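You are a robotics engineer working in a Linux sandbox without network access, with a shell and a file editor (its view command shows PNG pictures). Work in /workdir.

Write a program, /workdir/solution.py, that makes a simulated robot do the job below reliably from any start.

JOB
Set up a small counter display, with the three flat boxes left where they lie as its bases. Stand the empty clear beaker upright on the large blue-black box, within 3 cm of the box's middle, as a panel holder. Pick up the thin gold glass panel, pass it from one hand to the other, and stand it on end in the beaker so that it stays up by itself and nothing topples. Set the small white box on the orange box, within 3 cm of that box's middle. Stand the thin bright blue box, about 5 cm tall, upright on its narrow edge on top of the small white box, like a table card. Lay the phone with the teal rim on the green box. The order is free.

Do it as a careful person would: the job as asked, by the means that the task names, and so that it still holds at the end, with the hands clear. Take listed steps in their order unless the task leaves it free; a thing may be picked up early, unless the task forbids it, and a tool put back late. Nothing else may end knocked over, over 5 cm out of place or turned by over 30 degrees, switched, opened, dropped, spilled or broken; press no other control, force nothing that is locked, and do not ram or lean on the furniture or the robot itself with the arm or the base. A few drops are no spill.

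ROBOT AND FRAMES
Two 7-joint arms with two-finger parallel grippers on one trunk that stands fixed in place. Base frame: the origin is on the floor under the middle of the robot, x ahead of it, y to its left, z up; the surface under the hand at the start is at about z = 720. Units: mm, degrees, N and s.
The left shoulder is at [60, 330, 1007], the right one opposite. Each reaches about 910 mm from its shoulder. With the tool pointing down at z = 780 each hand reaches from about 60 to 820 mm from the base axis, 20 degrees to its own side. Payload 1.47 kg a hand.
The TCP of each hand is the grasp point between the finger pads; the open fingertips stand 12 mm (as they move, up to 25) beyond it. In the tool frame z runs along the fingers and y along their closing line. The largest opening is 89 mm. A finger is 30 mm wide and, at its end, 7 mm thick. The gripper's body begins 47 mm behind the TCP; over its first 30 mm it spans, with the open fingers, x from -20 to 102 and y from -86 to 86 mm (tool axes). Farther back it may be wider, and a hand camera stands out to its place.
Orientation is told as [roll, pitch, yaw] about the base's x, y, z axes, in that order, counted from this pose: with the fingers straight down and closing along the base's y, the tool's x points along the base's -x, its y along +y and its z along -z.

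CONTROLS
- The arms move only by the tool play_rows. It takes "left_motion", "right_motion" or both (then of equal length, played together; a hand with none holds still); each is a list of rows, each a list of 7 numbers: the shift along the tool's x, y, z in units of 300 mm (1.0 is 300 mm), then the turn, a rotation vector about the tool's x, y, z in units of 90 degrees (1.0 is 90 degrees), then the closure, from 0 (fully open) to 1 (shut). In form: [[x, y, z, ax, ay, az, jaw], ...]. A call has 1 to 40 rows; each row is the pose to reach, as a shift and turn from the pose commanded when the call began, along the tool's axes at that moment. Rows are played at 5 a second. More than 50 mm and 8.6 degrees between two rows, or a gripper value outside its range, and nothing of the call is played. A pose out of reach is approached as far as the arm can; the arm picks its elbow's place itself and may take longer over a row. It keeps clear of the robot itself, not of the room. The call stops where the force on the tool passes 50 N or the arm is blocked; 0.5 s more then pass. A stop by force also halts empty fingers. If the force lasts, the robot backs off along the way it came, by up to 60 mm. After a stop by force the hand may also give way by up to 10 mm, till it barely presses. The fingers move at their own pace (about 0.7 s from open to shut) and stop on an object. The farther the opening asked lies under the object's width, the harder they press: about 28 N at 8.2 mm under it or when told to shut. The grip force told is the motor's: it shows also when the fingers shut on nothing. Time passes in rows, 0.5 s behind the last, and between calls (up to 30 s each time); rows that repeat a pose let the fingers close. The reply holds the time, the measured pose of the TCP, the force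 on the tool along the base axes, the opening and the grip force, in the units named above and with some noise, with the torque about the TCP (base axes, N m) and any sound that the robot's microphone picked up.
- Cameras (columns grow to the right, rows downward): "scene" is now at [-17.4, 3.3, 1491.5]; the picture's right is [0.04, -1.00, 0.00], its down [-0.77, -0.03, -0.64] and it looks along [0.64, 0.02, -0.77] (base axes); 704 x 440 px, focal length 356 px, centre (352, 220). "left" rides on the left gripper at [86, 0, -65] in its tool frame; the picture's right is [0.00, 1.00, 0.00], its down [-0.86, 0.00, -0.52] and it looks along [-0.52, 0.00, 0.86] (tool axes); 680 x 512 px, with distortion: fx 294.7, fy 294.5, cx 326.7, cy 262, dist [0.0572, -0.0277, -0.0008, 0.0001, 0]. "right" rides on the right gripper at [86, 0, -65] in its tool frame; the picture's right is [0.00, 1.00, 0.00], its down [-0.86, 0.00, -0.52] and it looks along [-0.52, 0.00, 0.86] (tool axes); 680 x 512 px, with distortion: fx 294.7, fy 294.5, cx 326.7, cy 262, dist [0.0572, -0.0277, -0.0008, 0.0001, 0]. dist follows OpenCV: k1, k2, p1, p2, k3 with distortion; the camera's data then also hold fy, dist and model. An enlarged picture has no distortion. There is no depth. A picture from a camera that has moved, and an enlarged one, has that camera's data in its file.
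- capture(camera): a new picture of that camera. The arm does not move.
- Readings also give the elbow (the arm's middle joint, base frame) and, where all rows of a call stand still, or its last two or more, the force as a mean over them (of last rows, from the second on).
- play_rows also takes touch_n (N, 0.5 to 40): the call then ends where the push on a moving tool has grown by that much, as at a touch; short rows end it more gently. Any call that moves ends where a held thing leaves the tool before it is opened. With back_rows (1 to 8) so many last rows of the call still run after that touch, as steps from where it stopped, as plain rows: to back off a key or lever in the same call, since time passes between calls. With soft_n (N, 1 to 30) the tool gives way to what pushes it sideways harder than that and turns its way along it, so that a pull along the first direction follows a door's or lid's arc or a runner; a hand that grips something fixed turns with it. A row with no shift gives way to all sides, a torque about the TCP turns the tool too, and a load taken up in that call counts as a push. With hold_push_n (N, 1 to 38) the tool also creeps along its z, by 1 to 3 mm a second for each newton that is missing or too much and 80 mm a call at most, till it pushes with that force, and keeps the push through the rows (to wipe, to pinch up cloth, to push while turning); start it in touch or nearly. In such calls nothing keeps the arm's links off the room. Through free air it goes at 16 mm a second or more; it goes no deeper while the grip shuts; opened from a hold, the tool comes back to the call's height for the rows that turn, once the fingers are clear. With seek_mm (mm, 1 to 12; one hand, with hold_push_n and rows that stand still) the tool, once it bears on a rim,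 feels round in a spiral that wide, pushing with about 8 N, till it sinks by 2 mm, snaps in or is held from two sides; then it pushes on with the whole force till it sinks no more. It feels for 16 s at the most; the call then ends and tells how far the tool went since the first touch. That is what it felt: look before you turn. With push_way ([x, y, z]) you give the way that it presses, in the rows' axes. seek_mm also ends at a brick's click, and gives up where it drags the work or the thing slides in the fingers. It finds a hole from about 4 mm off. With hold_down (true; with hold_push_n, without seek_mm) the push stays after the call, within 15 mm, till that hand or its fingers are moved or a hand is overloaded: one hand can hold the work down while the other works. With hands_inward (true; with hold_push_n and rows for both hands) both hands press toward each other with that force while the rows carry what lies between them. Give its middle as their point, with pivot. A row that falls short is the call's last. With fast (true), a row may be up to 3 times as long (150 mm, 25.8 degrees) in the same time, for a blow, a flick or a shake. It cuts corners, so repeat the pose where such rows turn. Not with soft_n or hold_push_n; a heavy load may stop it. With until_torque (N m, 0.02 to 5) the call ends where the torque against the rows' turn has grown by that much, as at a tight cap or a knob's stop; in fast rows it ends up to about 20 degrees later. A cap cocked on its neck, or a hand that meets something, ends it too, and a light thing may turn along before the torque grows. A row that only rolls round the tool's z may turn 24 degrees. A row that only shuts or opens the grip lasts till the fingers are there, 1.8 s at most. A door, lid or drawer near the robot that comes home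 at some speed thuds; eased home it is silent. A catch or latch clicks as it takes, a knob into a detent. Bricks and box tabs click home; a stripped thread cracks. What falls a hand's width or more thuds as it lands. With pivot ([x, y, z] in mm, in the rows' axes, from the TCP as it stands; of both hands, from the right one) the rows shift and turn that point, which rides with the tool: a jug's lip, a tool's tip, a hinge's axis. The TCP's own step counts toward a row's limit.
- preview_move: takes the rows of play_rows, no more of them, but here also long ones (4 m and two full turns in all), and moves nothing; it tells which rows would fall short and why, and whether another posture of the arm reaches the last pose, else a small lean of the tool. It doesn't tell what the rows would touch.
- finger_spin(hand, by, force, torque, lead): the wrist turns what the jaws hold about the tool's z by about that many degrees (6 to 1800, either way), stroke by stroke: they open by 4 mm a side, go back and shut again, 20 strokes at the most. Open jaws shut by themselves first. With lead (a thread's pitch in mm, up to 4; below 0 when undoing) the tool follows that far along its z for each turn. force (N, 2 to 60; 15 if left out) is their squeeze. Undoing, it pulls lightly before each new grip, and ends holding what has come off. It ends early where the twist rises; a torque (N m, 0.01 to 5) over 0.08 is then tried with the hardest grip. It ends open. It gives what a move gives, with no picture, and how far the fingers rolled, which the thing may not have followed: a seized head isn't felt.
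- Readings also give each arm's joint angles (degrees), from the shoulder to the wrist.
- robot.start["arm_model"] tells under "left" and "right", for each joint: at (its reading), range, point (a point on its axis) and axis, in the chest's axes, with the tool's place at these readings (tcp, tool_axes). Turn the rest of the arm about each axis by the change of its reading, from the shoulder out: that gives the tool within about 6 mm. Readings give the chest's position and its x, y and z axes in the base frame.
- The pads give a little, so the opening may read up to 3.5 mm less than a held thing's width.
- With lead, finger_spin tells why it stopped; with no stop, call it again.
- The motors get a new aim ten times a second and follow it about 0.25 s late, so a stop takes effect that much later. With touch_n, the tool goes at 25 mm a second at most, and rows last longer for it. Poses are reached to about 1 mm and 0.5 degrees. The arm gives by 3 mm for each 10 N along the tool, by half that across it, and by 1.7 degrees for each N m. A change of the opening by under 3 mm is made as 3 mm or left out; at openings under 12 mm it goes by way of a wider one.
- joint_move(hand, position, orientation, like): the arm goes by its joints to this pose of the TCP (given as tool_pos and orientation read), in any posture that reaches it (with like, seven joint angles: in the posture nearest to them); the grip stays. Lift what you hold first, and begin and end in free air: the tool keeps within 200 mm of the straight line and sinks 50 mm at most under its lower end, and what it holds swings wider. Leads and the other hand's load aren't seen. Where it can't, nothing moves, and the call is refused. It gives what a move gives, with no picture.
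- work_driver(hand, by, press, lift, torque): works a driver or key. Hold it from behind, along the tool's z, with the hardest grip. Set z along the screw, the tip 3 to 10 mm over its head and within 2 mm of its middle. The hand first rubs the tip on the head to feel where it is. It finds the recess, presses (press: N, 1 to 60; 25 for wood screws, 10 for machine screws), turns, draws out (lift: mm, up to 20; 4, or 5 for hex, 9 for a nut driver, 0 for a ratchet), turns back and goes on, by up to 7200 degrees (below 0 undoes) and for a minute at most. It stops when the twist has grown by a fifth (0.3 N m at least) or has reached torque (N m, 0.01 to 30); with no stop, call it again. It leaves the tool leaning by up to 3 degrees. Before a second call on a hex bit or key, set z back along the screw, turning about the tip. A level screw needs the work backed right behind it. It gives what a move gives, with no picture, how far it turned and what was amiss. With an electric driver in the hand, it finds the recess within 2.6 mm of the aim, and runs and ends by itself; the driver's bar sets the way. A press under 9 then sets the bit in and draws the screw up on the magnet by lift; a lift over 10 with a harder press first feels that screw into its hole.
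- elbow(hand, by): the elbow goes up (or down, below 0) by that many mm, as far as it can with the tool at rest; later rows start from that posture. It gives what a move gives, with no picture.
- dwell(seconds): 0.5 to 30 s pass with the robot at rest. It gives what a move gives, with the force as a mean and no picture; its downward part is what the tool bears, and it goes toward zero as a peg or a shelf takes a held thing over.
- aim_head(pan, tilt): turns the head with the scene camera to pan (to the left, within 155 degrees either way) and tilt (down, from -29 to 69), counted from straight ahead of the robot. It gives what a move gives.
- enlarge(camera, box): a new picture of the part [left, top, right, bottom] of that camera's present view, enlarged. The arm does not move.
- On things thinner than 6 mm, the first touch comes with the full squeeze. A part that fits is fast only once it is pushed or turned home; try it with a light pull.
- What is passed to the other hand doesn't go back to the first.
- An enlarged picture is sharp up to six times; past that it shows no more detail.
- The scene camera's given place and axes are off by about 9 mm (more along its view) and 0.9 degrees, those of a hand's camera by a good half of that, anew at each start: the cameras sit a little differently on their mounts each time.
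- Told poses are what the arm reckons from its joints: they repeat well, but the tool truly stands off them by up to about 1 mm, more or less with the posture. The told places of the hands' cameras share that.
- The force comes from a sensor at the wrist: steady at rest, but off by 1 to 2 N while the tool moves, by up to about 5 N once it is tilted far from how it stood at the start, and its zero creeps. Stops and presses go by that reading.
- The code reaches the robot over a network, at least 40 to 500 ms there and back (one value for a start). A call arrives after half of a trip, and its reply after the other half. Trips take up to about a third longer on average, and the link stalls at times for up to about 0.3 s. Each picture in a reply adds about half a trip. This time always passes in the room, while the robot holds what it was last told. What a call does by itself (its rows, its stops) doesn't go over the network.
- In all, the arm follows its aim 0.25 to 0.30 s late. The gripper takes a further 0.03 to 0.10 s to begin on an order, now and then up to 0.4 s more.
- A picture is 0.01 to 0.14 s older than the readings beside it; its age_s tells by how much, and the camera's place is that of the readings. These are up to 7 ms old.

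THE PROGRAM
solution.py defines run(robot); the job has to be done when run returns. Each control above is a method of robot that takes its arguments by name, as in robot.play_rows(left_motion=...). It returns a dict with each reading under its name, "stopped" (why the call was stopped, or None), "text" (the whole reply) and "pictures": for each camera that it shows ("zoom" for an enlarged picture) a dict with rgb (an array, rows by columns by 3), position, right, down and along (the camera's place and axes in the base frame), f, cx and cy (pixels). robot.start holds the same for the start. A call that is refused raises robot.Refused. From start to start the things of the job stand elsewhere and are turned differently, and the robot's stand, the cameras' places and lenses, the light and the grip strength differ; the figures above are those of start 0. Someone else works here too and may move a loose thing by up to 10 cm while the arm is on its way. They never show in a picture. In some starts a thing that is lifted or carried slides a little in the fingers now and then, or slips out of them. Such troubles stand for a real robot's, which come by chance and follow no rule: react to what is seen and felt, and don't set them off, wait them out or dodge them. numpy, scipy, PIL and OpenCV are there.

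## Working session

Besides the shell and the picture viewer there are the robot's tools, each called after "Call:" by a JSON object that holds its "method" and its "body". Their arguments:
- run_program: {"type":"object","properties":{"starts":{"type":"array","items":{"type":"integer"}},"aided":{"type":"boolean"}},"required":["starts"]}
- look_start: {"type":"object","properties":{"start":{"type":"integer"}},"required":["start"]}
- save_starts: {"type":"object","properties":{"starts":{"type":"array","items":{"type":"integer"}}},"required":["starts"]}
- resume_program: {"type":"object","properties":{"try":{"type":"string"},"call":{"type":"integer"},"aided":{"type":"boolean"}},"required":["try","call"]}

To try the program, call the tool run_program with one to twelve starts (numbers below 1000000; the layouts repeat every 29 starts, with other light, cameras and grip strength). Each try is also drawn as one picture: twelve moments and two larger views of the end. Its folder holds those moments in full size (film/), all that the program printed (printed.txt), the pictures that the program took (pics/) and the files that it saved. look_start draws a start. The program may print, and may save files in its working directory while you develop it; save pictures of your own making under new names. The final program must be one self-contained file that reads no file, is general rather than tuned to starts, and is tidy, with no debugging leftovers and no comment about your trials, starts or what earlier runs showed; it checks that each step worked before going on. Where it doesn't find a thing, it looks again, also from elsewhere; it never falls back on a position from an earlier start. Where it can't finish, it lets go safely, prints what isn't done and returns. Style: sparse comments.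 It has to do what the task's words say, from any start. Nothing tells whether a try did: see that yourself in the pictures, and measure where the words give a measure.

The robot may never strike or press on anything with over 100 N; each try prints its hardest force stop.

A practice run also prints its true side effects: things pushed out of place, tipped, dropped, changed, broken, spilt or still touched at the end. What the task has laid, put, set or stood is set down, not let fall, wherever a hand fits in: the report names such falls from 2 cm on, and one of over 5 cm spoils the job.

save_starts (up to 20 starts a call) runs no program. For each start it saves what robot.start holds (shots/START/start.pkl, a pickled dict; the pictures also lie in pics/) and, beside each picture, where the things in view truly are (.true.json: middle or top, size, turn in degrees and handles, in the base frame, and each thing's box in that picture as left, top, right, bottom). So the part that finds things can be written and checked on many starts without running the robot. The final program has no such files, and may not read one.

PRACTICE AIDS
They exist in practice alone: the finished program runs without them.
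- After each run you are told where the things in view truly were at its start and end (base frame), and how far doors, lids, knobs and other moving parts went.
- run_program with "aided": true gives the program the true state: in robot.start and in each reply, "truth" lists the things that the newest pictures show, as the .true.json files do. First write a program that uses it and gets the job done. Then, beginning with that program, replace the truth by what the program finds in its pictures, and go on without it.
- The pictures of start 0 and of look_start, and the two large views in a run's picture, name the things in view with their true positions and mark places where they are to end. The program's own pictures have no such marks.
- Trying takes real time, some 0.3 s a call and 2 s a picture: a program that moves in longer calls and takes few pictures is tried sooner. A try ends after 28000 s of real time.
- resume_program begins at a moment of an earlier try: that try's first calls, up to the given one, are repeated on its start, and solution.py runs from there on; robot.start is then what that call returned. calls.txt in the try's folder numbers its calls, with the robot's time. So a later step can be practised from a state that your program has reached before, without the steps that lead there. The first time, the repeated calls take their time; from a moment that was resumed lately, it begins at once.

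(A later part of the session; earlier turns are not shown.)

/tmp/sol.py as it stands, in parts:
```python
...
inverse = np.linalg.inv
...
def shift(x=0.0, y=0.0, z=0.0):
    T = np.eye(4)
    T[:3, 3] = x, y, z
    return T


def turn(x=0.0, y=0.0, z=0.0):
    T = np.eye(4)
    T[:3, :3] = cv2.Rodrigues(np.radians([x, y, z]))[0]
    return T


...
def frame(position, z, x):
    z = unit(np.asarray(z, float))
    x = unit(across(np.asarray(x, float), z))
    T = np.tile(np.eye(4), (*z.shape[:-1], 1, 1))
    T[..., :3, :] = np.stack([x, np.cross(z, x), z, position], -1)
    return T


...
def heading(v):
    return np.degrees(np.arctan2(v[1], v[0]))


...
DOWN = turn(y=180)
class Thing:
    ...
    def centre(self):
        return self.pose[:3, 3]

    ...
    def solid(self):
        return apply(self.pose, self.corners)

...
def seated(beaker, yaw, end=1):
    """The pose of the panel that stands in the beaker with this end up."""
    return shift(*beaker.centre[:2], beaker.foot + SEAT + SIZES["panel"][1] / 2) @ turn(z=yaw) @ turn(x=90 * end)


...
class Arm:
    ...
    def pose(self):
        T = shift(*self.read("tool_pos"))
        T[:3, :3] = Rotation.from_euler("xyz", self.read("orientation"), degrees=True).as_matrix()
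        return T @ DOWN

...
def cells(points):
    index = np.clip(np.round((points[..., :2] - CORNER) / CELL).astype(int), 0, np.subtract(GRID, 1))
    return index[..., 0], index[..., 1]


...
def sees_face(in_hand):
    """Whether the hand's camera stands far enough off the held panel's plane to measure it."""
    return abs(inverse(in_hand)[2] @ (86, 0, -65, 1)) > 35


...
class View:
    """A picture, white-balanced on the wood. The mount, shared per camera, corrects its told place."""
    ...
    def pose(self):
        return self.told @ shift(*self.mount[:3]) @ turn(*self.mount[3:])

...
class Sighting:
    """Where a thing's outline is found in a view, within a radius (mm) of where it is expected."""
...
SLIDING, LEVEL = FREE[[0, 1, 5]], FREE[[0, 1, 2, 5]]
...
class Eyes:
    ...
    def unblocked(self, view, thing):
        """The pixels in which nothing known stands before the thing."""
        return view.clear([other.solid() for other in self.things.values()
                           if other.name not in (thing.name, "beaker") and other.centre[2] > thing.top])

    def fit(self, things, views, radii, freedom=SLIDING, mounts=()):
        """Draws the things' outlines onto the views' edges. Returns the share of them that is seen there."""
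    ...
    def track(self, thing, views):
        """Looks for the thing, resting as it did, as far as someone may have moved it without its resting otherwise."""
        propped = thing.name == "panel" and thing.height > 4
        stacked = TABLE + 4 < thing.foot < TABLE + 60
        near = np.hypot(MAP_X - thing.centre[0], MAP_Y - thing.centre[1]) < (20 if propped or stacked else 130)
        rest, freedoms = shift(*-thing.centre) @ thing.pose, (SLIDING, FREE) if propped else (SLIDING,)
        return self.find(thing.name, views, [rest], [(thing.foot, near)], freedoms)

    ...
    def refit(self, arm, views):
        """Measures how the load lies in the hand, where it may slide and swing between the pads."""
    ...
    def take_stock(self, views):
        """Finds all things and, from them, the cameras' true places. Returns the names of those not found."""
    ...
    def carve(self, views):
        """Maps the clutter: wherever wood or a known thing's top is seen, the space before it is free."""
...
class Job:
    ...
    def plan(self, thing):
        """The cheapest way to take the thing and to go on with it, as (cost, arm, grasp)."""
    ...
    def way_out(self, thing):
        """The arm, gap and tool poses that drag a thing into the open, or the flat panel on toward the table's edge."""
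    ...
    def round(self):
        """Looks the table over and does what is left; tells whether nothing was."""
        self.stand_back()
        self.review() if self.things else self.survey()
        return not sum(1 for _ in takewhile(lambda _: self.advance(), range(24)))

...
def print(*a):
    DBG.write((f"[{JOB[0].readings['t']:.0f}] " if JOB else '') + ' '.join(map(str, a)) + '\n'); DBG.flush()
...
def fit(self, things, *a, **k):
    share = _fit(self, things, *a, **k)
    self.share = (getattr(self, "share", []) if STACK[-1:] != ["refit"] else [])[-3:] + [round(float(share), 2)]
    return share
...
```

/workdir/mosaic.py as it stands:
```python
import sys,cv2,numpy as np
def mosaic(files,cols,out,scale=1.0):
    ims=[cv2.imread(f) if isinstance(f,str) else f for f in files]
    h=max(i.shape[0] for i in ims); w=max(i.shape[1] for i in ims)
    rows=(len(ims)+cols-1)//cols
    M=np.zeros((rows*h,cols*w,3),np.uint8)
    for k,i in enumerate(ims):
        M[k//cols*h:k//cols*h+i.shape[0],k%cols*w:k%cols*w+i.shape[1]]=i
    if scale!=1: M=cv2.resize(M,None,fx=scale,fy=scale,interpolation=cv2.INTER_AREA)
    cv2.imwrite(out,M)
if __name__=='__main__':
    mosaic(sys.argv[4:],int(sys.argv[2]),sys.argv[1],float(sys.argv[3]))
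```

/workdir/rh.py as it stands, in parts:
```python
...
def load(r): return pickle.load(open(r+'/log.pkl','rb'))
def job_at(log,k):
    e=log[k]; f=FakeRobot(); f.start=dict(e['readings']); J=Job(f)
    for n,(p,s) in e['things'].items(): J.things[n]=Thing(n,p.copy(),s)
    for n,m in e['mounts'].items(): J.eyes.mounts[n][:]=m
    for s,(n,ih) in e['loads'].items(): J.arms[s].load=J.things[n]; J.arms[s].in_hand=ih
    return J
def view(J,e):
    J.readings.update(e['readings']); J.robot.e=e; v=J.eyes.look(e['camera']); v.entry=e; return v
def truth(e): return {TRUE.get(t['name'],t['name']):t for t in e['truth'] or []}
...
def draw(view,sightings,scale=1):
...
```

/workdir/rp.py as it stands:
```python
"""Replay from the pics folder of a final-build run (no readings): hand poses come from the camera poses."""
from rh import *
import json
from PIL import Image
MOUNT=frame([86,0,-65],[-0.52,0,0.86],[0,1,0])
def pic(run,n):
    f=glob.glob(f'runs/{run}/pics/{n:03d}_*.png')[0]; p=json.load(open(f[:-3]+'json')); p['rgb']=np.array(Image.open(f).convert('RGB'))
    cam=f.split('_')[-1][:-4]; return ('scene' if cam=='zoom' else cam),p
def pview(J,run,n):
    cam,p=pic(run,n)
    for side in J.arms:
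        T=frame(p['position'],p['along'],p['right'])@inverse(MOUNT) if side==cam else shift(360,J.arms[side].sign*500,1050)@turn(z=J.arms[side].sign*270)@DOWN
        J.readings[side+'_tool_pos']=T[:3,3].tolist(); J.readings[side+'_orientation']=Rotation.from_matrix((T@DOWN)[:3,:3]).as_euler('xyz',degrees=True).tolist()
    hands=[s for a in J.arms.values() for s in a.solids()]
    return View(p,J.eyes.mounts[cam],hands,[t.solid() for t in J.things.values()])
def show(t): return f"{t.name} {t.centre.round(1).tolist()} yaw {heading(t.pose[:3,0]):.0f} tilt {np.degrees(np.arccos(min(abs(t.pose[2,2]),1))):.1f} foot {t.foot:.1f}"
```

```bash
cd /workdir && cat > t_246.py <<'E'
from rp import *
run='029_start246'
log=load('runs/030_start246'); J=job_at(log,0)
views=[pview(J,run,n) for n in (8,11,13,16,22,25,27,30,37,38)]
print(J.eyes.take_stock(views)); J.eyes.carve(views)
for t in J.things.values(): print(show(t))
for e in log[-1:]:
    for n,t in truth(e).items(): print(n,t.get('centre'),t.get('yaw'),t.get('tilt'))
for n in (159,160,161,170,171,173,174,180,181,186,187,198,199):
    cam,p=pic(run,n)
    if cam!='scene':
        T=frame(p['position'],p['along'],p['right'])@inverse(MOUNT)
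        print(n,cam,T[:3,3].round(1),Rotation.from_matrix((T@DOWN)[:3,:3]).as_euler('xyz',degrees=True).round(1))
E
python3 t_246.py | cut -c1-200; grep -n "stand_panel" -A40 runs/030_start246/dbg.txt | cut -c1-220 | head -60
```

```text
[]
panel [730.1, -50.1, 816.5] yaw 0 tilt 0.0 foot 815.5
stand [730.1, -50.1, 767.7] yaw 0 tilt 0.0 foot 720.0
dark box [440.4, 135.8, 737.5] yaw -65 tilt 0.0 foot 720.0
orange box [434.5, 303.4, 732.5] yaw -86 tilt 0.0 foot 720.0
green box [461.2, -293.7, 731.0] yaw -59 tilt 0.0 foot 720.0
blue box [619.2, 385.4, 745.0] yaw 16 tilt 0.0 foot 720.0
white box [689.8, 186.1, 733.0] yaw 174 tilt 0.0 foot 720.0
phone [675.1, 53.9, 724.0] yaw 82 tilt 0.0 foot 720.0
beaker [488.7, -150.6, 777.5] yaw 0 tilt 0.0 foot 720.0
beaker [441.0, 135.0, 813.0] 115.0 0
dark box [441.0, 135.0, 737.0] -65.0 0
panel [442.0, 135.0, 857.0] 47.0 90
white box [435.0, 303.0, 758.0] 94.0 0
orange box [435.0, 302.0, 732.0] -86.0 0
blue box [434.0, 303.0, 796.0] -86.0 0
phone [460.0, -294.0, 746.0] 121.0 0
green box [462.0, -293.0, 731.0] -59.0 0
red phone [500.0, 600.0, 724.0] 90.0 0
charge key [666.0, -575.0, 742.0] None None
160 left [539.5 155.9 959.1] [-0.2 45.1 90. ]
161 right [539.2  47.4 849.9] [  0.4 -54.9  89.6]
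170 left [ 440.9  137.1 1023.9] [ 3.000e-01  1.000e-01 -1.612e+02]
173 left [ 425.7  131.9 1029.1] [ 1.000e-01  3.900e+00 -1.602e+02]
180 left [ 428.   132.6 1029.2] [ 1.000e-01  4.700e+00 -1.605e+02]
186 left [ 428.4  131.4 1035. ] [   0.6    4.6 -159.9]
198 left [ 428.9  132.7 1035.6] [  -0.     4.2 -154. ]
168:[318]  > stand_panel (call 153 pic 47) panel left
169-[324]    < travel left [440.2, 135.3, 1025.7] [-0.1, -0.1, -155.0] gap 70.7 grip 23.9 F [0.2, 0.2, 0.0] span 441 J [10, -10, 16, 118, 3, 72, 50]  
170-[324]       truth panel ([441.0, 136.0, 971.0], -109.0, 90) [897.0, 1046.0]
171-[324]       truth panel ([441.0, 136.0, 971.0], -108.0, 90) [897.0, 1046.0]
172-[324]    < refit panel [439.7, 135.8, 971.0] yaw 114 tilt 90 ERR [-1.3, -0.2, 0.0] share [0.1] in hand [-0.1 -0.6 54.7] [-90.6   0.4 -89.4] 
173-[324]    < track True beaker [440.0, 135.5, 812.5] yaw 25 tilt 0 ERR [-1.0, 0.5, -0.5] share [0.1, 0.41] 
174-[324]   < aim_panel seat [440.  135.5 856.5] 
175-[333]   < feel False left [440.2, 135.2, 976.8] [0.8, -0.8, -154.5] gap 70.7 grip 23.3 F [0.4, 0.2, 0.1] span 412 J [10, -9, 16, 124, 4, 64, 49]  
176-[337]   < feel False left [440.8, 135.2, 919.1] [0.3, -0.6, -154.5] gap 70.7 grip 23.7 F [0.2, 0.1, 0.1] span 387 J [10, -5, 16, 130, 2, 54, 50]  
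177-[339]   < feel True left [441.2, 135.6, 911.7] [0.3, -0.6, -155.0] gap 70.7 grip 23.9 F [0.3, 0.1, 1.1] span 384 J [10, -4, 16, 131, 2, 53, 50] stopped in row 8 (left hand): the force on the tool changed by as much 
178-[339]   > let_go (call 160 pic 49) panel [440.4, 135.6, 857.1] yaw 114 tilt 90 ERR [-0.6, -0.4, -113.9]
179-[341]    < set_opening left 89 gap 89.0 grip 0.1 F [0.2, 0.3, 0.3] 
180-[343]       truth beaker ([441.0, 135.0, 813.0], 115.0, 0) [755.0, 870.0]
181-[343]       truth panel ([442.0, 135.0, 857.0], 47.0, 90) [782.0, 932.0]
182-[343]   < track True panel [440.5, 135.7, 857.1] yaw 114 tilt 90 ERR [-1.5, 0.7, 0.1] share [0.23, 0.28, 0.72, 0.76] 
183-[343]  < plan phone cost 0.9 right 
184-[343]  > pick_up (call 164 pic 51) phone right own 0.9 lean 10
185-[348]   < travel left [359.1, 500.2, 1051.5] [0.0, 0.0, -89.8] gap 89.0 grip 0.0 F [0.4, 0.1, 0.2] span 396 J [-19, -27, -8, 128, -4, 78, 64]  
186-[357]   < travel right [663.9, 53.4, 809.5] [0.0, -9.9, -8.5] gap 89.0 grip 0.0 F [0.4, -0.3, -0.2] span 610 J [21, 57, 23, 62, -31, 59, -123]  
187-[357]   < track True phone [674.4, 54.5, 724.0] yaw 82 tilt 0 ERR [-0.6, 0.5, 0.0] share [0.34, 0.33, 0.34, 0.81] 
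188-[361]   < feel False right [662.2, 56.7, 740.7] [0.0, -9.7, -7.5] gap 89.0 grip 0.0 F [0.4, -0.3, -0.1] span 610 J [22, 64, 22, 62, -32, 53, -123]  
189-[364]   < feel True right [662.3, 56.2, 735.2] [0.0, -9.7, -7.5] gap 89.0 grip 0.1 F [0.2, -0.7, 0.7] span 610 J [22, 64, 22, 62, -32, 53, -123] stopped in row 7 (right hand): the force on the tool changed by as muc 
190-[368]   < set_opening right 62 gap 70.7 grip 23.4 F [-0.8, -1.5, 3.1] 
191-[369]  > set_down (call 175 pic 53) phone right
192-[375]   < travel right [473.7, -286.9, 802.9] [0.4, -9.8, -149.3] gap 70.7 grip 23.9 F [0.5, -0.4, -1.6] span 382 J [2, 12, 6, 131, -7, 46, -18]  
193-[375]       truth phone ([461.0, -294.0, 786.0], 121.0, 0) [781.0, 790.0]
194-[375]   < track True green box [461.9, -293.0, 731.0] yaw -59 tilt 0 ERR [-0.1, 0.0, 0.0] share [0.05, 0.02, 0.04, 0.81] 
195-[378]    < feel False right [472.0, -287.3, 767.2] [-0.1, -10.0, -149.5] gap 70.7 grip 23.2 F [0.4, -0.5, -1.9] span 379 J [2, 16, 6, 132, -8, 41, -17]  
196-[380]    < feel True right [472.5, -287.7, 763.3] [-0.1, -10.0, -149.5] gap 70.7 grip 23.9 F [0.2, -0.6, -1.6] span 379 J [2, 17, 6, 132, -8, 41, -16] stopped in row 7 (right hand): the force on the tool changed by a
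197-[380]   < lower True above goal 0.8 
198-[380]   > let_go (call 179 pic 54) phone [461.7, -294.0, 746.8] yaw -60 tilt 0 ERR [0.7, -0.0, -39.2]
199-[382]    < set_opening right 89 gap 89.0 grip 0.0 F [0.3, -0.5, -0.4] 
200-[384]       truth phone ([460.0, -294.0, 746.0], 121.0, 0) [742.0, 750.0]
201-[384]   < track True phone [460.1, -294.0, 746.0] yaw -59 tilt 0 ERR [0.1, 0.0, 0.0] share [0.72, 0.83, 0.87, 0.86] 
202-[386]  < set_opening right 89 gap 89.0 grip 0.1 F [0.3, -0.4, 0.0] 
203-[388]  > review (call 184 pic 55) 
204-[392]   < travel right [359.1, -499.8, 1049.6] [-0.1, -0.1, 89.7] gap 89.0 grip 0.1 F [0.1, -0.4, -0.3] span 394 J [-26, -26, -3, 128, -1, 78, 62]  
205-[392]   < track True panel [440.0, 135.7, 857.1] yaw 114 tilt 90 ERR [-2.0, 0.7, 0.1] share [0.78, 0.6, 0.77, 0.77] 
206-[392]   < track True blue box [432.9, 304.2, 796.0] yaw 95 tilt 0 ERR [-1.1, 1.2, 0.0] share [1.0, 0.93, 0.97, 1.0] 
207-[392]   < track True phone [457.9, -296.7, 746.0] yaw -59 tilt 0 ERR [-2.1, -2.7, 0.0] share [0.7, 0.7, 0.7, 0.7] 
208-[392]  < review [] 
```

```bash
cd /workdir && python3 - <<'E'
from PIL import Image
import glob
from mosaic import mosaic
import numpy as np
ims=[np.array(Image.open(glob.glob(f'runs/029_start246/pics/{n:03d}_*.png')[0]).convert('RGB')) for n in (186,187,198,199)]
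mosaic(ims,2,'v/m.png',1)
E
```

```text
(no output)
```

View /workdir/v/m.png

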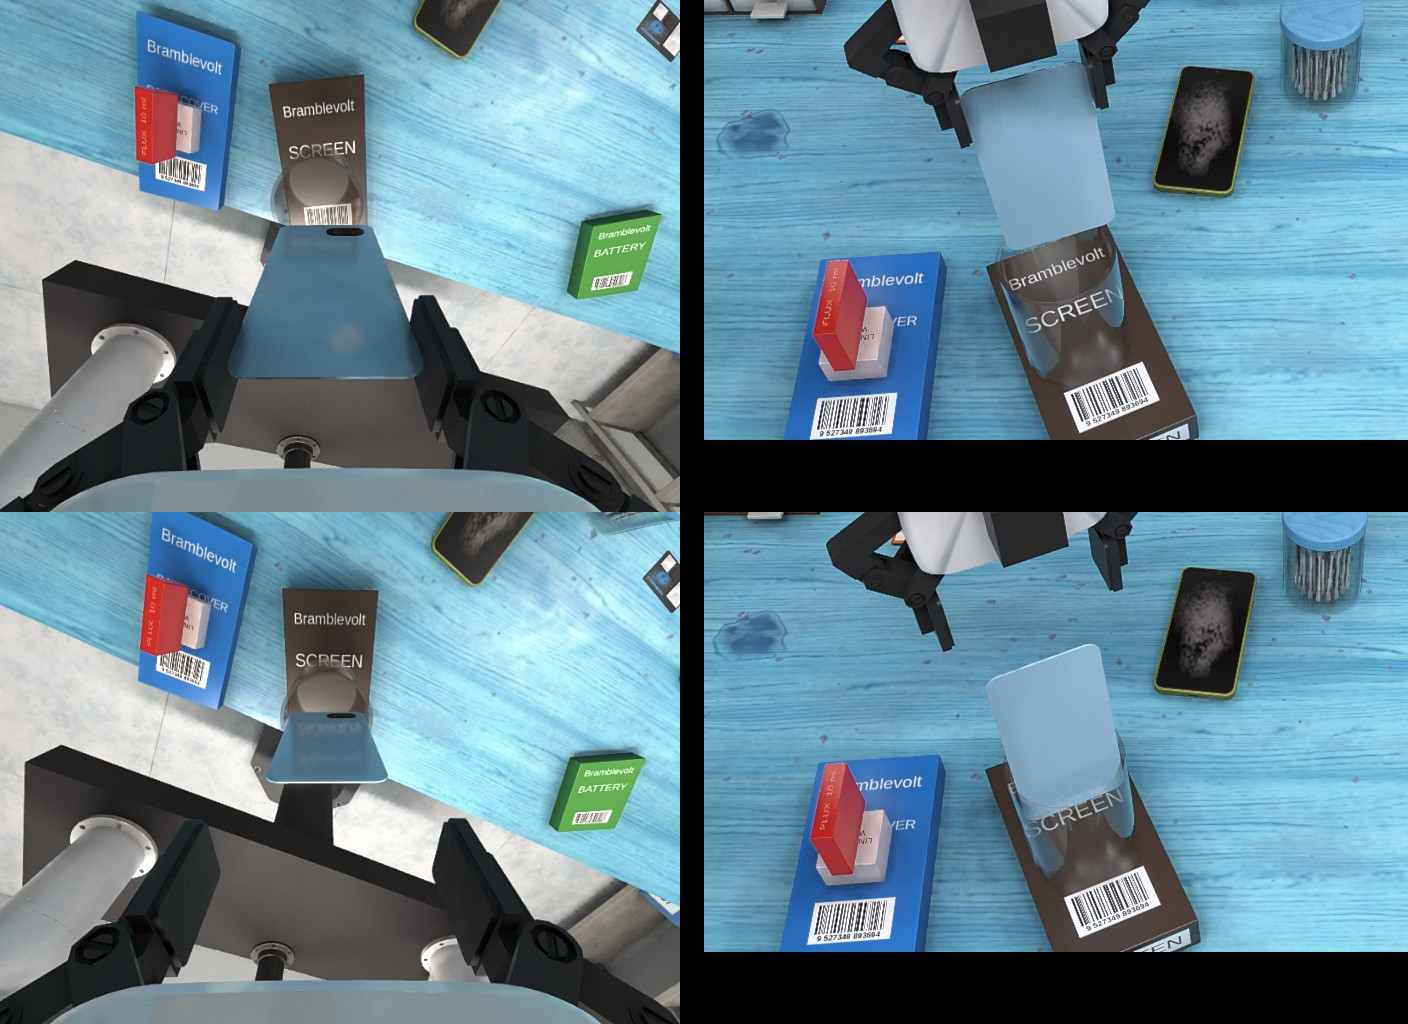

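```bash
cd /workdir && cat > t_246.py <<'E'
from rp import *
run='029_start246'
log=load('runs/030_start246'); J=job_at(log,0)
views=[pview(J,run,n) for n in (8,11,13,16,22,25,27,30,37,38)]
print(J.eyes.take_stock(views)); J.eyes.carve(views)
T=J.things
T['beaker'].pose=shift(441,135.5,812.5); T['white box'].pose=shift(435,303,758)@turn(z=94); T['blue box'].pose=shift(434,303,796)@turn(z=94)
arm=J.arms['left']; panel=T['panel']
e=[e for e in log if 'aim_panel' in e['tag']][0]
arm.load=panel; arm.in_hand=e['loads']['left'][1]
J.readings['left_finger_gap']=70.7
ims=[]
for a,b in ((170,171),(173,174),(180,181),(186,187)):
    v=pview(J,run,a); keep=dict(J.readings)
    panel.pose=arm.pose@arm.in_hand
    v=pview(J,run,a)
    cam,p=pic(run,b); w=View(p,J.eyes.mounts[cam],v.hands,[t.solid() for t in T.values()])
    J.eyes.refit(arm,[v,w]); print(show(panel),arm.in_hand[:3,3].round(1))
    print(J.eyes.track(T['beaker'],[v,w]),show(T['beaker']))
    for x in (v,w):
        ims.append(draw(x,[Sighting(x,t,3,J.eyes.unblocked(x,t)) for t in (panel,T['beaker'])]))
mosaic(ims[:4],2,'v/m.png',1)
E
python3 t_246.py | cut -c1-200; cat mosaic.py
```

```text
[]
panel [435.6, 135.2, 966.2] yaw 108 tilt 86.1 foot 891.7 [-5.8 -0.3 57.7]
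True beaker [425.9, 131.9, 812.5] yaw 0 tilt 0.0 foot 755.0
panel [424.6, 131.7, 971.4] yaw 109 tilt 89.3 foot 896.9 [-5.1 -0.3 57.5]
True beaker [428.1, 132.3, 812.5] yaw 0 tilt 0.0 foot 755.0
panel [427.2, 132.5, 965.8] yaw 109 tilt 89.7 foot 891.2 [-5.9 -0.4 63.2]
True beaker [430.3, 133.0, 812.5] yaw 0 tilt 0.0 foot 755.0
panel [427.4, 131.0, 971.1] yaw 109 tilt 89.6 foot 896.4 [-6.2 -0.5 63.6]
False beaker [430.3, 133.0, 812.5] yaw 0 tilt 0.0 foot 755.0
import sys,cv2,numpy as np
def mosaic(files,cols,out,scale=1.0):
    ims=[cv2.imread(f) if isinstance(f,str) else f for f in files]
    h=max(i.shape[0] for i in ims); w=max(i.shape[1] for i in ims)
    rows=(len(ims)+cols-1)//cols
    M=np.zeros((rows*h,cols*w,3),np.uint8)
    for k,i in enumerate(ims):
        M[k//cols*h:k//cols*h+i.shape[0],k%cols*w:k%cols*w+i.shape[1]]=i
    if scale!=1: M=cv2.resize(M,None,fx=scale,fy=scale,interpolation=cv2.INTER_AREA)
    cv2.imwrite(out,M)
if __name__=='__main__':
    mosaic(sys.argv[4:],int(sys.argv[2]),sys.argv[1],float(sys.argv[3]))
```

View /workdir/v/m.png

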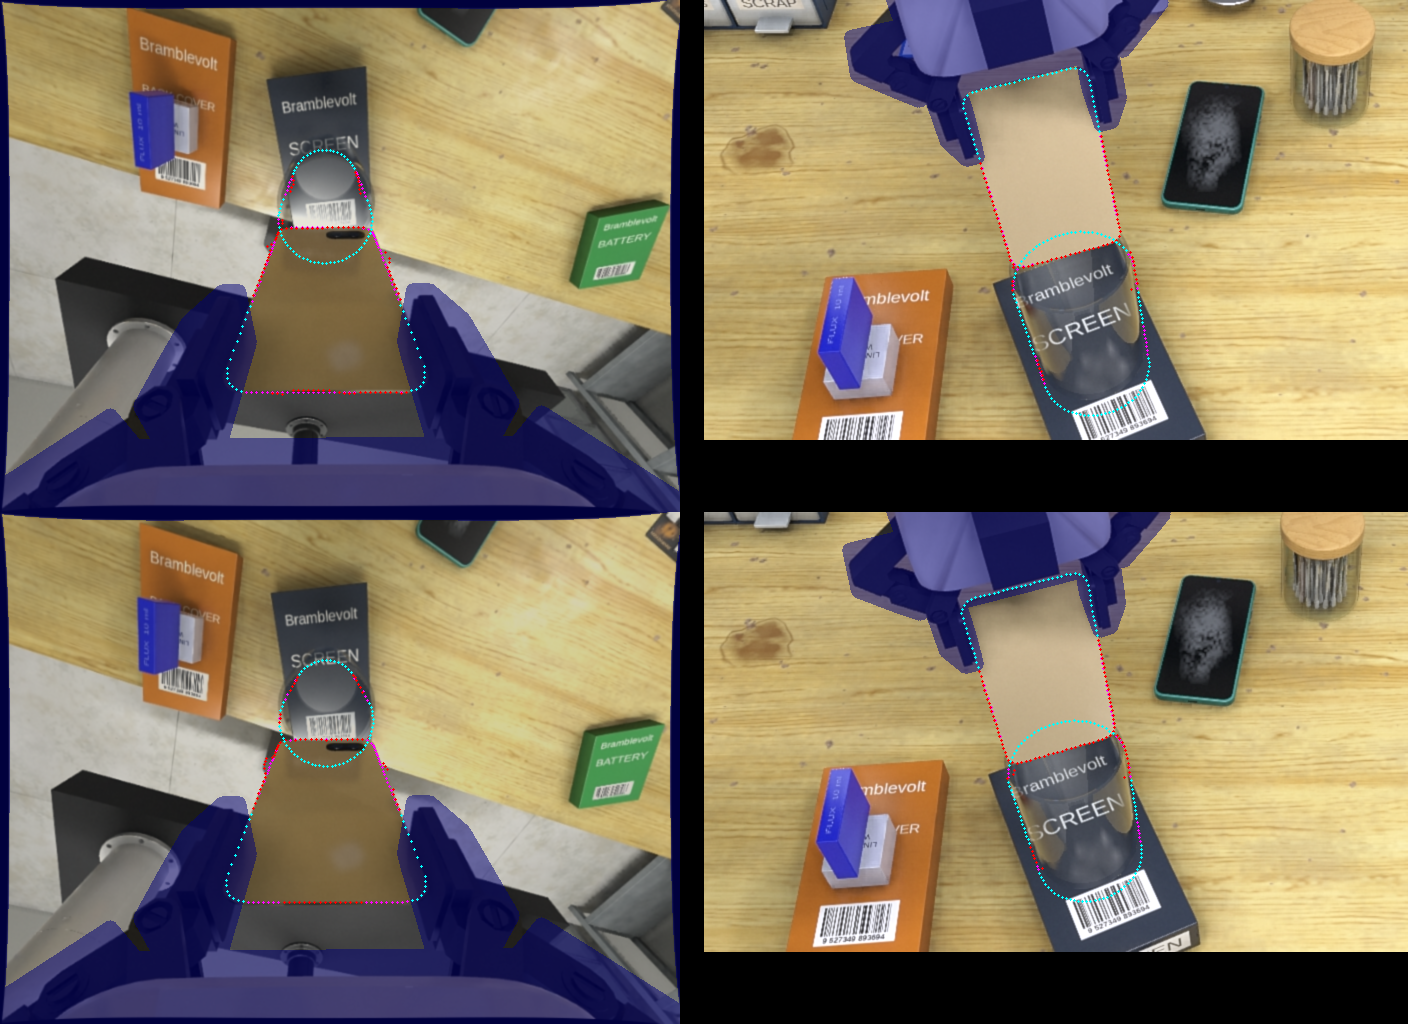

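```bash
cd /workdir && ls -d runs/*/log.pkl | wc -l; ls -d runs/*/log.pkl | cut -d/ -f2 | cut -d_ -f1 | uniq -c | tr '\n' ' '; nproc; cat > t_aim.py <<'E'
from rh import *
from multiprocessing import Pool
def one(r):
    out=[]
    try: log=load(r)
    except Exception as e: return out
    ks=[k for k,e in enumerate(log) if e['tag'].endswith('aim_panel') and e['camera']!='scene' and e['truth']]
    for k in ks[:2]:
        try:
            J=job_at(log,k)
        except Exception as ex:
            return out
        V=[view(J,log[k]),view(J,log[k+1])]
        tr=truth(log[k]).get('beaker') or truth(log[k+1]).get('beaker')
        if not tr or 'left' not in log[k]['loads'] and 'right' not in log[k]['loads']: continue
        b=J.things['beaker']; known=b.pose.copy(); c=np.array(tr['centre'][:2])
        arm=[a for a in J.arms.values() if a.load][0]
        if sees_face(arm.in_hand): J.eyes.refit(arm,V)
        ok=J.eyes.track(b,V); e1=b.centre[:2]-c
        res=[r[5:],k,(known[:2,3]-c).round(1).tolist(),ok,e1.round(1).tolist()]
        for f in (0.2,0.1):
            t=Thing('beaker',known.copy()); s=J.eyes.fit([t],V,(8,5,3),SLIDING*f); res+=[round(float(s),2),(t.centre[:2]-c).round(1).tolist()]
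        out.append(res)
    return out
if __name__=='__main__':
    runs=sorted(r[:-8] for r in glob.glob('runs/*/log.pkl') if int(r[5:8])>=int(sys.argv[1]))
    with Pool(4) as p: R=sum(p.map(one,runs,1),[])
    pickle.dump(R,open('/tmp/aim.pkl','wb'))
    for r in R: print(*r)
E
timeout 560 python3 t_aim.py 10 | cut -c1-160
```

```text
144
      1 006       1 007       1 008       6 012       1 013      12 014      12 015      12 016      12 017      12 018      12 019      12 020      12 021       8 024      12 025      12 026       3 028       3 030 2
013_start3 27 [-1.5, -0.1] True [-3.9, 0.8] 0.87 [-3.3, 0.8] 0.86 [-2.1, 1.0]
014_start0 24 [1.3, 1.9] True [0.9, 0.4] 0.83 [1.0, 0.4] 0.84 [1.2, 0.5]
014_start1 34 [1.1, -0.5] True [0.6, 0.1] 0.77 [0.6, 0.0] 0.77 [0.6, -0.0]
014_start11 32 [-0.0, 2.7] True [1.1, 0.8] 0.79 [0.7, 0.8] 0.79 [0.1, 1.0]
014_start13 27 [-3.3, -2.9] True [0.1, 0.4] 0.83 [-0.3, 0.2] 0.81 [-1.0, -0.1]
014_start15 27 [-1.3, -0.4] True [0.9, 0.8] 0.65 [0.8, 0.8] 0.65 [0.5, 0.8]
014_start17 32 [-0.0, 0.7] True [1.5, 0.7] 0.72 [1.2, 0.9] 0.7 [1.1, 0.9]
014_start18 30 [1.7, -3.0] True [-1.5, -2.1] 0.8 [-1.0, -1.9] 0.77 [-0.2, -2.0]
014_start18 32 [-1.5, -2.1] True [-1.5, -1.9] 0.76 [-1.5, -2.0] 0.76 [-1.5, -2.0]
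014_start28 28 [-0.5, 1.4] True [0.5, 1.1] 0.77 [0.4, 1.1] 0.78 [0.1, 1.1]
014_start4 25 [-0.1, 1.5] True [-1.0, 0.2] 0.73 [-0.8, 0.2] 0.72 [-0.2, 0.4]
014_start8 24 [0.5, -0.2] True [1.3, -0.1] 0.71 [1.2, -0.1] 0.7 [1.0, -0.1]
015_start12 27 [-1.4, -0.4] True [-5.7, 0.6] 0.76 [-4.6, 0.7] 0.68 [-1.7, 0.6]
015_start14 28 [-0.1, -0.0] True [-0.4, -0.6] 0.77 [-0.3, -0.6] 0.79 [-0.2, -0.4]
015_start16 24 [0.5, 0.4] True [0.4, 1.1] 0.84 [0.4, 1.1] 0.84 [0.4, 1.1]
015_start19 25 [0.9, -1.2] True [0.9, -1.6] 0.75 [1.0, -1.5] 0.75 [1.0, -1.5]
015_start2 27 [1.9, -1.6] True [1.5, -0.4] 0.76 [1.5, -0.4] 0.75 [1.5, -0.5]
015_start20 27 [0.4, -0.1] True [0.6, -0.6] 0.81 [0.6, -0.6] 0.8 [0.5, -0.6]
015_start21 27 [-1.3, -2.2] True [-0.5, -1.7] 0.71 [-1.1, -1.7] 0.72 [-1.4, -1.8]
015_start24 28 [0.4, -0.9] True [-2.5, -1.2] 0.82 [-1.1, -1.0] 0.73 [-0.1, -0.9]
015_start5 39 [-0.1, -0.5] True [0.8, -0.3] 0.65 [0.6, -0.3] 0.67 [0.4, -0.3]
015_start7 24 [-1.9, 1.1] True [0.0, 1.0] 0.81 [-0.1, 0.8] 0.73 [-0.8, 0.5]
015_start9 27 [0.9, -1.2] True [1.1, -2.1] 0.89 [1.1, -2.1] 0.9 [1.1, -2.1]
016_start10 24 [-0.4, 0.9] True [-0.4, 0.1] 0.85 [-0.3, 0.1] 0.83 [-0.4, 0.1]
016_start116 24 [0.6, 2.3] True [-0.0, -1.0] 0.87 [0.1, -0.9] 0.86 [0.5, -0.8]
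016_start119 27 [0.0, -0.2] True [0.7, -1.3] 0.97 [0.6, -1.3] 0.99 [0.5, -1.3]
016_start122 27 [-0.7, -1.3] True [-2.4, -0.2] 0.74 [-2.2, -0.3] 0.66 [-1.7, -0.3]
016_start124 24 [-1.9, -1.8] True [-0.6, -0.2] 0.39 [-1.3, -0.6] 0.41 [-1.7, -1.3]
016_start138 27 [-0.2, 2.5] True [-0.7, 0.7] 0.76 [-0.5, 0.7] 0.73 [-0.4, 0.9]
016_start139 24 [-0.8, -0.3] True [-4.3, 0.2] 0.72 [-2.0, 0.0] 0.74 [-1.1, -0.1]
016_start140 40 [-0.7, -0.9] True [0.5, -0.8] 0.81 [0.5, -0.8] 0.85 [0.4, -0.8]
016_start141 33 [0.5, 1.3] True [0.1, 0.9] 0.82 [0.1, 0.9] 0.82 [0.3, 1.0]
016_start142 62 [1.1, -0.6] True [1.4, -0.6] 0.89 [1.4, -0.6] 0.89 [1.4, -0.6]
016_start143 36 [1.0, -2.0] True [0.6, -1.9] 0.85 [0.7, -1.9] 0.84 [0.8, -1.9]
016_start144 28 [0.2, 0.5] True [0.1, 0.4] 0.82 [0.1, 0.4] 0.82 [0.1, 0.4]
017_start11 41 [1.3, 2.6] True [3.2, 2.8] 0.56 [1.7, 2.1] 0.54 [1.4, 2.0]
017_start12 56 [-6.6, 0.0] True [-7.1, 0.1] 0.75 [-7.0, 0.1] 0.75 [-6.8, 0.1]
017_start12 58 [-7.1, 0.1] True [-7.1, 0.3] 0.77 [-7.1, 0.3] 0.77 [-7.1, 0.3]
017_start13 57 [-0.1, 0.6] True [0.0, 0.4] 0.88 [-0.0, 0.4] 0.88 [-0.1, 0.4]
017_start140 23 [0.3, 0.7] True [1.9, -0.5] 0.81 [1.1, -0.6] 0.71 [0.0, -0.4]
017_start144 23 [0.2, 1.8] True [0.1, 0.7] 0.8 [0.1, 0.7] 0.8 [0.1, 0.8]
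017_start3 76 [-4.2, 0.8] True [-5.6, 0.3] 0.91 [-5.6, 0.4] 0.91 [-5.4, 0.4]
017_start5 30 [-0.1, 0.3] True [0.8, 0.2] 0.7 [0.7, 0.2] 0.71 [0.5, 0.2]
017_start8 38 [1.2, 0.2] True [1.8, 0.3] 0.75 [1.8, 0.3] 0.77 [1.7, 0.3]
017_start9 30 [1.3, -1.6] True [0.7, -1.7] 0.88 [0.7, -1.7] 0.88 [0.8, -1.7]
018_start11 39 [1.2, 1.3] True [0.5, 0.8] 0.8 [0.6, 0.9] 0.78 [0.9, 1.0]
018_start12 41 [-1.1, -1.1] True [0.8, -0.2] 0.79 [0.6, -0.2] 0.78 [0.0, -0.3]
018_start13 65 [-0.4, 0.2] True [0.8, 0.4] 0.86 [0.6, 0.3] 0.87 [0.4, 0.2]
018_start17 41 [-0.4, -0.4] True [0.1, -0.3] 0.49 [0.0, -0.3] 0.49 [0.0, -0.2]
018_start19 42 [0.0, -0.6] True [0.3, -0.6] 0.77 [0.3, -0.6] 0.77 [0.1, -0.6]
018_start5 38 [0.5, -0.7] True [1.4, -0.2] 0.7 [1.3, -0.2] 0.71 [1.1, -0.3]
018_start8 38 [0.6, 0.1] True [1.1, 0.0] 0.72 [1.1, 0.1] 0.68 [1.0, -0.0]
018_start9 40 [1.6, -1.6] True [0.7, -1.6] 0.92 [0.7, -1.6] 0.93 [0.8, -1.6]
019_start11 41 [1.3, 1.0] True [1.4, 0.5] 0.75 [1.4, 0.5] 0.75 [1.4, 0.5]
019_start13 51 [-0.2, 0.7] True [0.2, 0.9] 0.87 [0.2, 0.9] 0.9 [0.1, 0.8]
019_start19 45 [0.3, -0.7] True [0.8, -0.7] 0.75 [0.8, -0.7] 0.75 [0.8, -0.7]
019_start22 45 [0.8, -0.5] True [0.9, -0.7] 0.63 [0.9, -0.7] 0.68 [0.8, -0.8]
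019_start5 42 [0.4, -0.8] True [-0.3, -0.8] 0.57 [0.2, -0.7] 0.61 [0.5, -0.7]
019_start8 42 [1.1, -0.6] True [1.9, -0.7] 0.73 [1.8, -0.7] 0.75 [1.7, -0.6]
019_start9 45 [1.7, -1.1] True [0.7, -1.3] 0.93 [0.7, -1.3] 0.92 [1.0, -1.3]
020_start0 65 [-0.6, 0.8] True [-0.4, 0.4] 0.83 [-0.5, 0.4] 0.87 [-0.5, 0.4]
020_start12 59 [0.2, 0.5] True [1.5, 0.5] 0.83 [1.1, 0.5] 0.82 [0.7, 0.4]
020_start15 49 [-0.5, 0.6] True [-0.3, 0.6] 0.77 [-0.3, 0.6] 0.75 [-0.3, 0.6]
020_start25 51 [-0.4, 0.4] True [-0.8, 0.2] 0.71 [-0.7, 0.2] 0.71 [-0.7, 0.2]
020_start27 45 [0.8, -0.2] True [1.3, -0.3] 0.87 [1.3, -0.3] 0.87 [1.2, -0.3]
020_start3 54 [-1.3, 2.1] True [-5.0, 1.2] 0.67 [-2.7, 1.9] 0.69 [-2.0, 2.0]
020_start5 42 [-0.3, 0.0] True [0.7, 0.1] 0.65 [0.6, 0.2] 0.66 [0.3, 0.4]
020_start9 50 [1.3, -1.8] True [1.1, -1.9] 0.85 [1.1, -1.9] 0.85 [1.2, -1.9]
021_start14 58 [-0.7, -1.3] False [-0.7, -1.3] 0.35 [-0.6, -0.8] 0.37 [-0.7, -0.9]
021_start17 49 [-0.1, 0.4] True [0.8, 0.4] 0.68 [0.7, 0.4] 0.68 [0.6, 0.5]
021_start2 57 [0.8, -0.0] True [-2.1, -0.7] 0.63 [-1.3, -0.6] 0.55 [0.4, -0.3]
021_start21 52 [0.3, -1.6] True [0.7, -1.2] 0.65 [0.6, -1.2] 0.64 [0.6, -1.3]
021_start23 65 [0.5, -1.9] True [-0.7, -1.7] 0.74 [-0.2, -1.8] 0.76 [0.2, -1.8]
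021_start30 50 [-0.2, 0.9] True [-1.8, 0.0] 0.74 [-1.4, 0.3] 0.71 [-1.0, 0.4]
021_start33 49 [-0.4, -0.2] True [-1.4, -0.3] 0.91 [-1.2, -0.3] 0.94 [-0.7, -0.2]
021_start36 75 [1.6, 0.2] True [1.2, 0.3] 0.74 [1.2, 0.3] 0.71 [1.3, 0.3]
024_start213 25 [-1.9, -0.4] True [0.3, -0.3] 0.94 [0.1, -0.4] 0.92 [-0.3, -0.5]
024_start217 25 [-0.9, -0.7] True [1.4, -1.2] 0.67 [1.0, -1.3] 0.65 [0.3, -1.6]
024_start223 41 [-0.2, 0.9] True [-0.9, 0.8] 0.83 [-0.8, 0.8] 0.83 [-0.7, 0.9]
024_start224 29 [-0.7, -0.3] True [-0.7, -0.9] 0.7 [-0.7, -0.9] 0.71 [-0.7, -0.9]
024_start225 29 [-0.9, -0.7] True [0.3, -0.4] 0.69 [0.2, -0.3] 0.69 [-0.2, -0.4]
024_start226 41 [-1.4, -0.8] True [-4.9, -0.3] 0.71 [-1.7, -0.6] 0.65 [-1.8, -0.5]
024_start227 31 [-0.4, -0.5] True [0.3, -0.3] 0.76 [0.3, -0.2] 0.77 [0.2, -0.3]
024_start228 34 [-0.2, -0.0] True [-0.6, 0.1] 0.64 [-0.5, 0.1] 0.69 [-0.4, 0.0]
025_start1 35 [0.3, -1.9] True [1.0, -0.0] 0.75 [0.9, -0.1] 0.77 [0.6, -0.3]
025_start10 40 [-0.3, -0.1] True [0.2, -0.2] 0.86 [0.2, -0.2] 0.88 [0.1, -0.2]
025_start14 40 [0.0, -1.0] True [-1.1, -1.1] 0.74 [-0.7, -1.1] 0.73 [-0.3, -1.0]
025_start16 59 [0.5, 2.4] False [0.5, 2.4] 0.12 [1.5, 2.1] 0.15 [0.8, 1.9]
025_start19 45 [0.3, -1.3] True [0.6, -1.3] 0.75 [0.6, -1.3] 0.74 [0.5, -1.3]
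025_start32 47 [1.2, -6.5] False [1.2, -6.5] 0.3 [2.8, -6.0] 0.31 [1.5, -6.3]
025_start32 49 [1.2, -6.5] True [0.8, -1.8] 0.67 [0.8, -1.9] 0.75 [0.7, -2.1]
025_start35 57 [1.9, 0.2] True [1.4, -0.5] 0.7 [1.4, -0.4] 0.7 [1.5, -0.3]
025_start35 59 [1.4, -0.4] True [1.2, -0.4] 0.67 [1.2, -0.4] 0.67 [1.2, -0.3]
025_start37 71 [-0.2, -0.4] False [-0.2, -0.4] 0.3 [2.4, -1.1] 0.34 [1.9, -1.0]
025_start4 40 [0.8, 0.7] True [0.2, 0.2] 0.91 [0.3, 0.2] 0.9 [0.3, 0.2]
025_start6 45 [0.8, 0.8] True [1.7, 0.9] 0.71 [1.6, 0.9] 0.71 [1.4, 0.8]
025_start7 41 [-0.1, -0.4] True [-0.0, -0.3] 0.77 [-0.0, -0.3] 0.77 [-0.0, -0.3]
026_start11 54 [1.2, 1.9] True [3.8, 2.9] 0.45 [1.8, 2.2] 0.39 [1.3, 2.1]
026_start13 83 [-0.8, 0.0] True [0.5, 0.5] 0.67 [0.4, 0.5] 0.67 [0.0, 0.4]
026_start17 55 [0.2, -0.0] True [1.3, 0.0] 0.71 [1.2, 0.0] 0.7 [1.0, 0.0]
026_start20 58 [0.7, -0.3] True [-0.4, 1.8] 0.49 [-0.1, 1.6] 0.5 [0.3, 1.1]
026_start3 49 [-4.3, 1.2] True [-4.4, 0.5] 0.8 [-4.7, 0.4] 0.79 [-4.2, 0.5]
026_start8 55 [1.2, -0.7] True [0.9, -0.4] 0.55 [1.0, -0.7] 0.58 [1.1, -0.6]
026_start9 52 [1.3, -1.9] True [1.3, -1.7] 0.84 [1.3, -1.7] 0.84 [1.3, -1.7]
028_start32 57 [-0.2, -1.7] True [-0.3, -1.8] 0.95 [-0.3, -1.8] 1.0 [-0.1, -1.8]
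028_start35 63 [1.3, 0.8] True [1.4, 0.6] 0.59 [1.4, 0.6] 0.58 [1.4, 0.7]
028_start39 64 [2.1, -0.0] True [2.4, -0.3] 0.78 [2.3, -0.3] 0.8 [2.3, -0.3]
030_start235 45 [-2.9, -0.3] True [-4.9, -1.1] 0.62 [-4.3, -1.0] 0.63 [-3.7, -0.9]
030_start241 35 [0.8, -0.6] True [1.5, -0.7] 0.91 [1.4, -0.7] 0.89 [1.3, -0.7]
030_start246 47 [-1.0, 0.4] True [-1.0, 0.5] 0.48 [-0.5, 0.3] 0.49 [-0.6, 0.3]
```

```bash
cd /workdir && cat runs/029_start241/printed.txt | cut -c1-200; ls runs/029_start241/pics | grep png | tr '\n' ' '; ls t_24*.py; grep -n "> pick_up\|Setback\|> review\|> make_room" runs/030_start241/dbg.txt | cut -c1-150
```

```text
Setback: the phone is no longer between the fingers
Setback: the phone slipped out of the right hand
Not done: the phone is not in its place at the green box.
000_left.png 000_right.png 000_scene.png 007_left.png 009_left.png 012_left.png 014_left.png 021_right.png 023_right.png 026_right.png 028_right.png 034_scene.png 035_zoom.png 036_zoom.png 040_right.png 048_right.png 067_right.png 070_right.png 075_zoom.png 076_zoom.png 077_left.png 079_right.png 082_left.png 085_left.png 092_left.png 098_left.png 102_left.png 105_left.png 110_left.png 116_left.png 121_right.png 135_zoom.png 136_left.png 137_right.png 146_left.png 147_zoom.png 155_left.png 156_zoom.png 161_right.png 164_right.png 175_zoom.png 176_zoom.png 177_left.png 178_right.png 180_left.png 182_left.png 184_left.png 187_left.png 192_right.png 195_right.png 197_right.png 199_right.png 204_zoom.png 205_zoom.png t_246.py
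31:[58]  > pick_up (call 27 pic 11) beaker right own 0.0 lean 0
53:[110]  > pick_up (call 49 pic 13) phone right own 2.6 lean 30
72:[139]  > pick_up (call 65 pic 17) white box left own 0.8 lean 20
81:[158] Setback: the white box is no longer between the fingers
83:[162]  > review (call 75 pic 19) 
93:[166]  > pick_up (call 80 pic 23) white box left own 0.2 lean 10
110:[200]  > pick_up (call 95 pic 27) blue box left own 0.0 lean 0
127:[235]  > pick_up (call 111 pic 31) panel right own 4.7 lean 30
159:[318]  > review (call 147 pic 39) 
```

View /workdir/runs/029_start241/film.png

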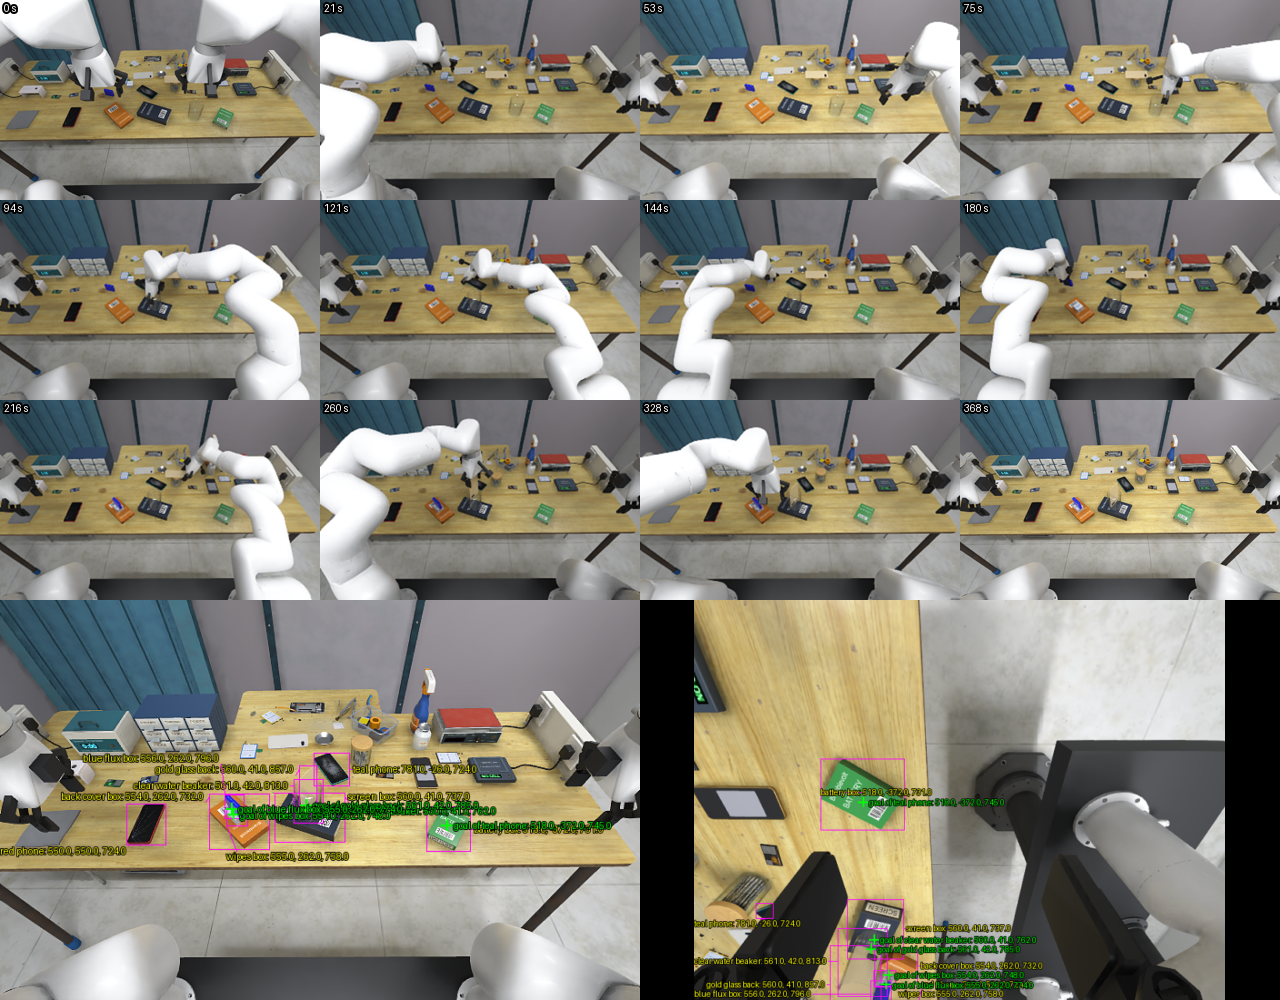

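```bash
cd /workdir && cat > t_241.py <<'E'
from rp import *
run='029_start241'
log=load('runs/030_start241'); J=job_at(log,0)
views=[pview(J,run,n) for n in (7,9,12,14,21,23,26,28,35,36)]
print(J.eyes.take_stock(views)); J.eyes.carve(views)
for t in J.things.values(): print(show(t))
T=J.things
T['beaker'].pose=shift(561,42,812.5); T['phone'].pose=shift(781,-26,724)@turn(z=117)
def report(label):
    t0=time.time(); c,a,g=J.plan(T['phone']); w=J.way_out(T['phone'])
    print(label,'plan',round(c,1),a and a.side,'way',w and (w[0].side,(w[2][-1]@inverse(w[2][0])@T['phone'].pose)[:3,3].round()),round(time.time()-t0,1))
report('panel on pot')
T['white box'].pose=shift(555,262,758)@turn(z=heading(T['orange box'].pose[:3,0])); T['blue box'].pose=shift(556,262,796)@turn(z=heading(T['orange box'].pose[:3,0]))
p=T.pop('panel'); report('no panel')
T['panel']=p; p.pose=seated(T['beaker'],90); report('panel standing')
pickle.dump(({n:(t.pose,t.size) for n,t in T.items()},J.eyes.clutter,J.eyes.bare,J.eyes.edge),open('/tmp/s241.pkl','wb'))
im=np.dstack([J.eyes.bare*120]*3).astype(np.uint8); im[J.eyes.clutter>0]=(0,0,200)
for t in T.values(): cv2.polylines(im,[cv2.convexHull(np.stack(cells(t.solid())[::-1],1).astype(np.int32))],True,(0,255,0))
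cv2.imwrite('v/m.png',cv2.resize(im[::-1,::-1],None,fx=3,fy=3,interpolation=cv2.INTER_NEAREST))
E
python3 t_241.py | cut -c1-200
```

```text
[]
panel [780.9, -100.0, 817.1] yaw 0 tilt 0.0 foot 816.1
stand [780.9, -100.0, 768.1] yaw 0 tilt 0.0 foot 720.0
dark box [560.4, 40.7, 737.5] yaw -22 tilt 0.0 foot 720.0
orange box [554.1, 262.1, 732.5] yaw -45 tilt 0.0 foot 720.0
green box [519.2, -372.5, 731.0] yaw 55 tilt 0.0 foot 720.0
blue box [732.3, 354.9, 745.0] yaw -17 tilt 0.0 foot 720.0
white box [822.9, 222.3, 733.0] yaw 90 tilt 0.0 foot 720.0
phone [754.5, 97.8, 724.0] yaw -38 tilt 0.0 foot 720.0
beaker [540.7, -200.6, 777.5] yaw 0 tilt 0.0 foot 720.0
panel on pot plan inf None way None 0.7
no panel plan inf None way ('left', array([765.,  68., 724.])) 0.7
panel standing plan inf None way None 0.8
```

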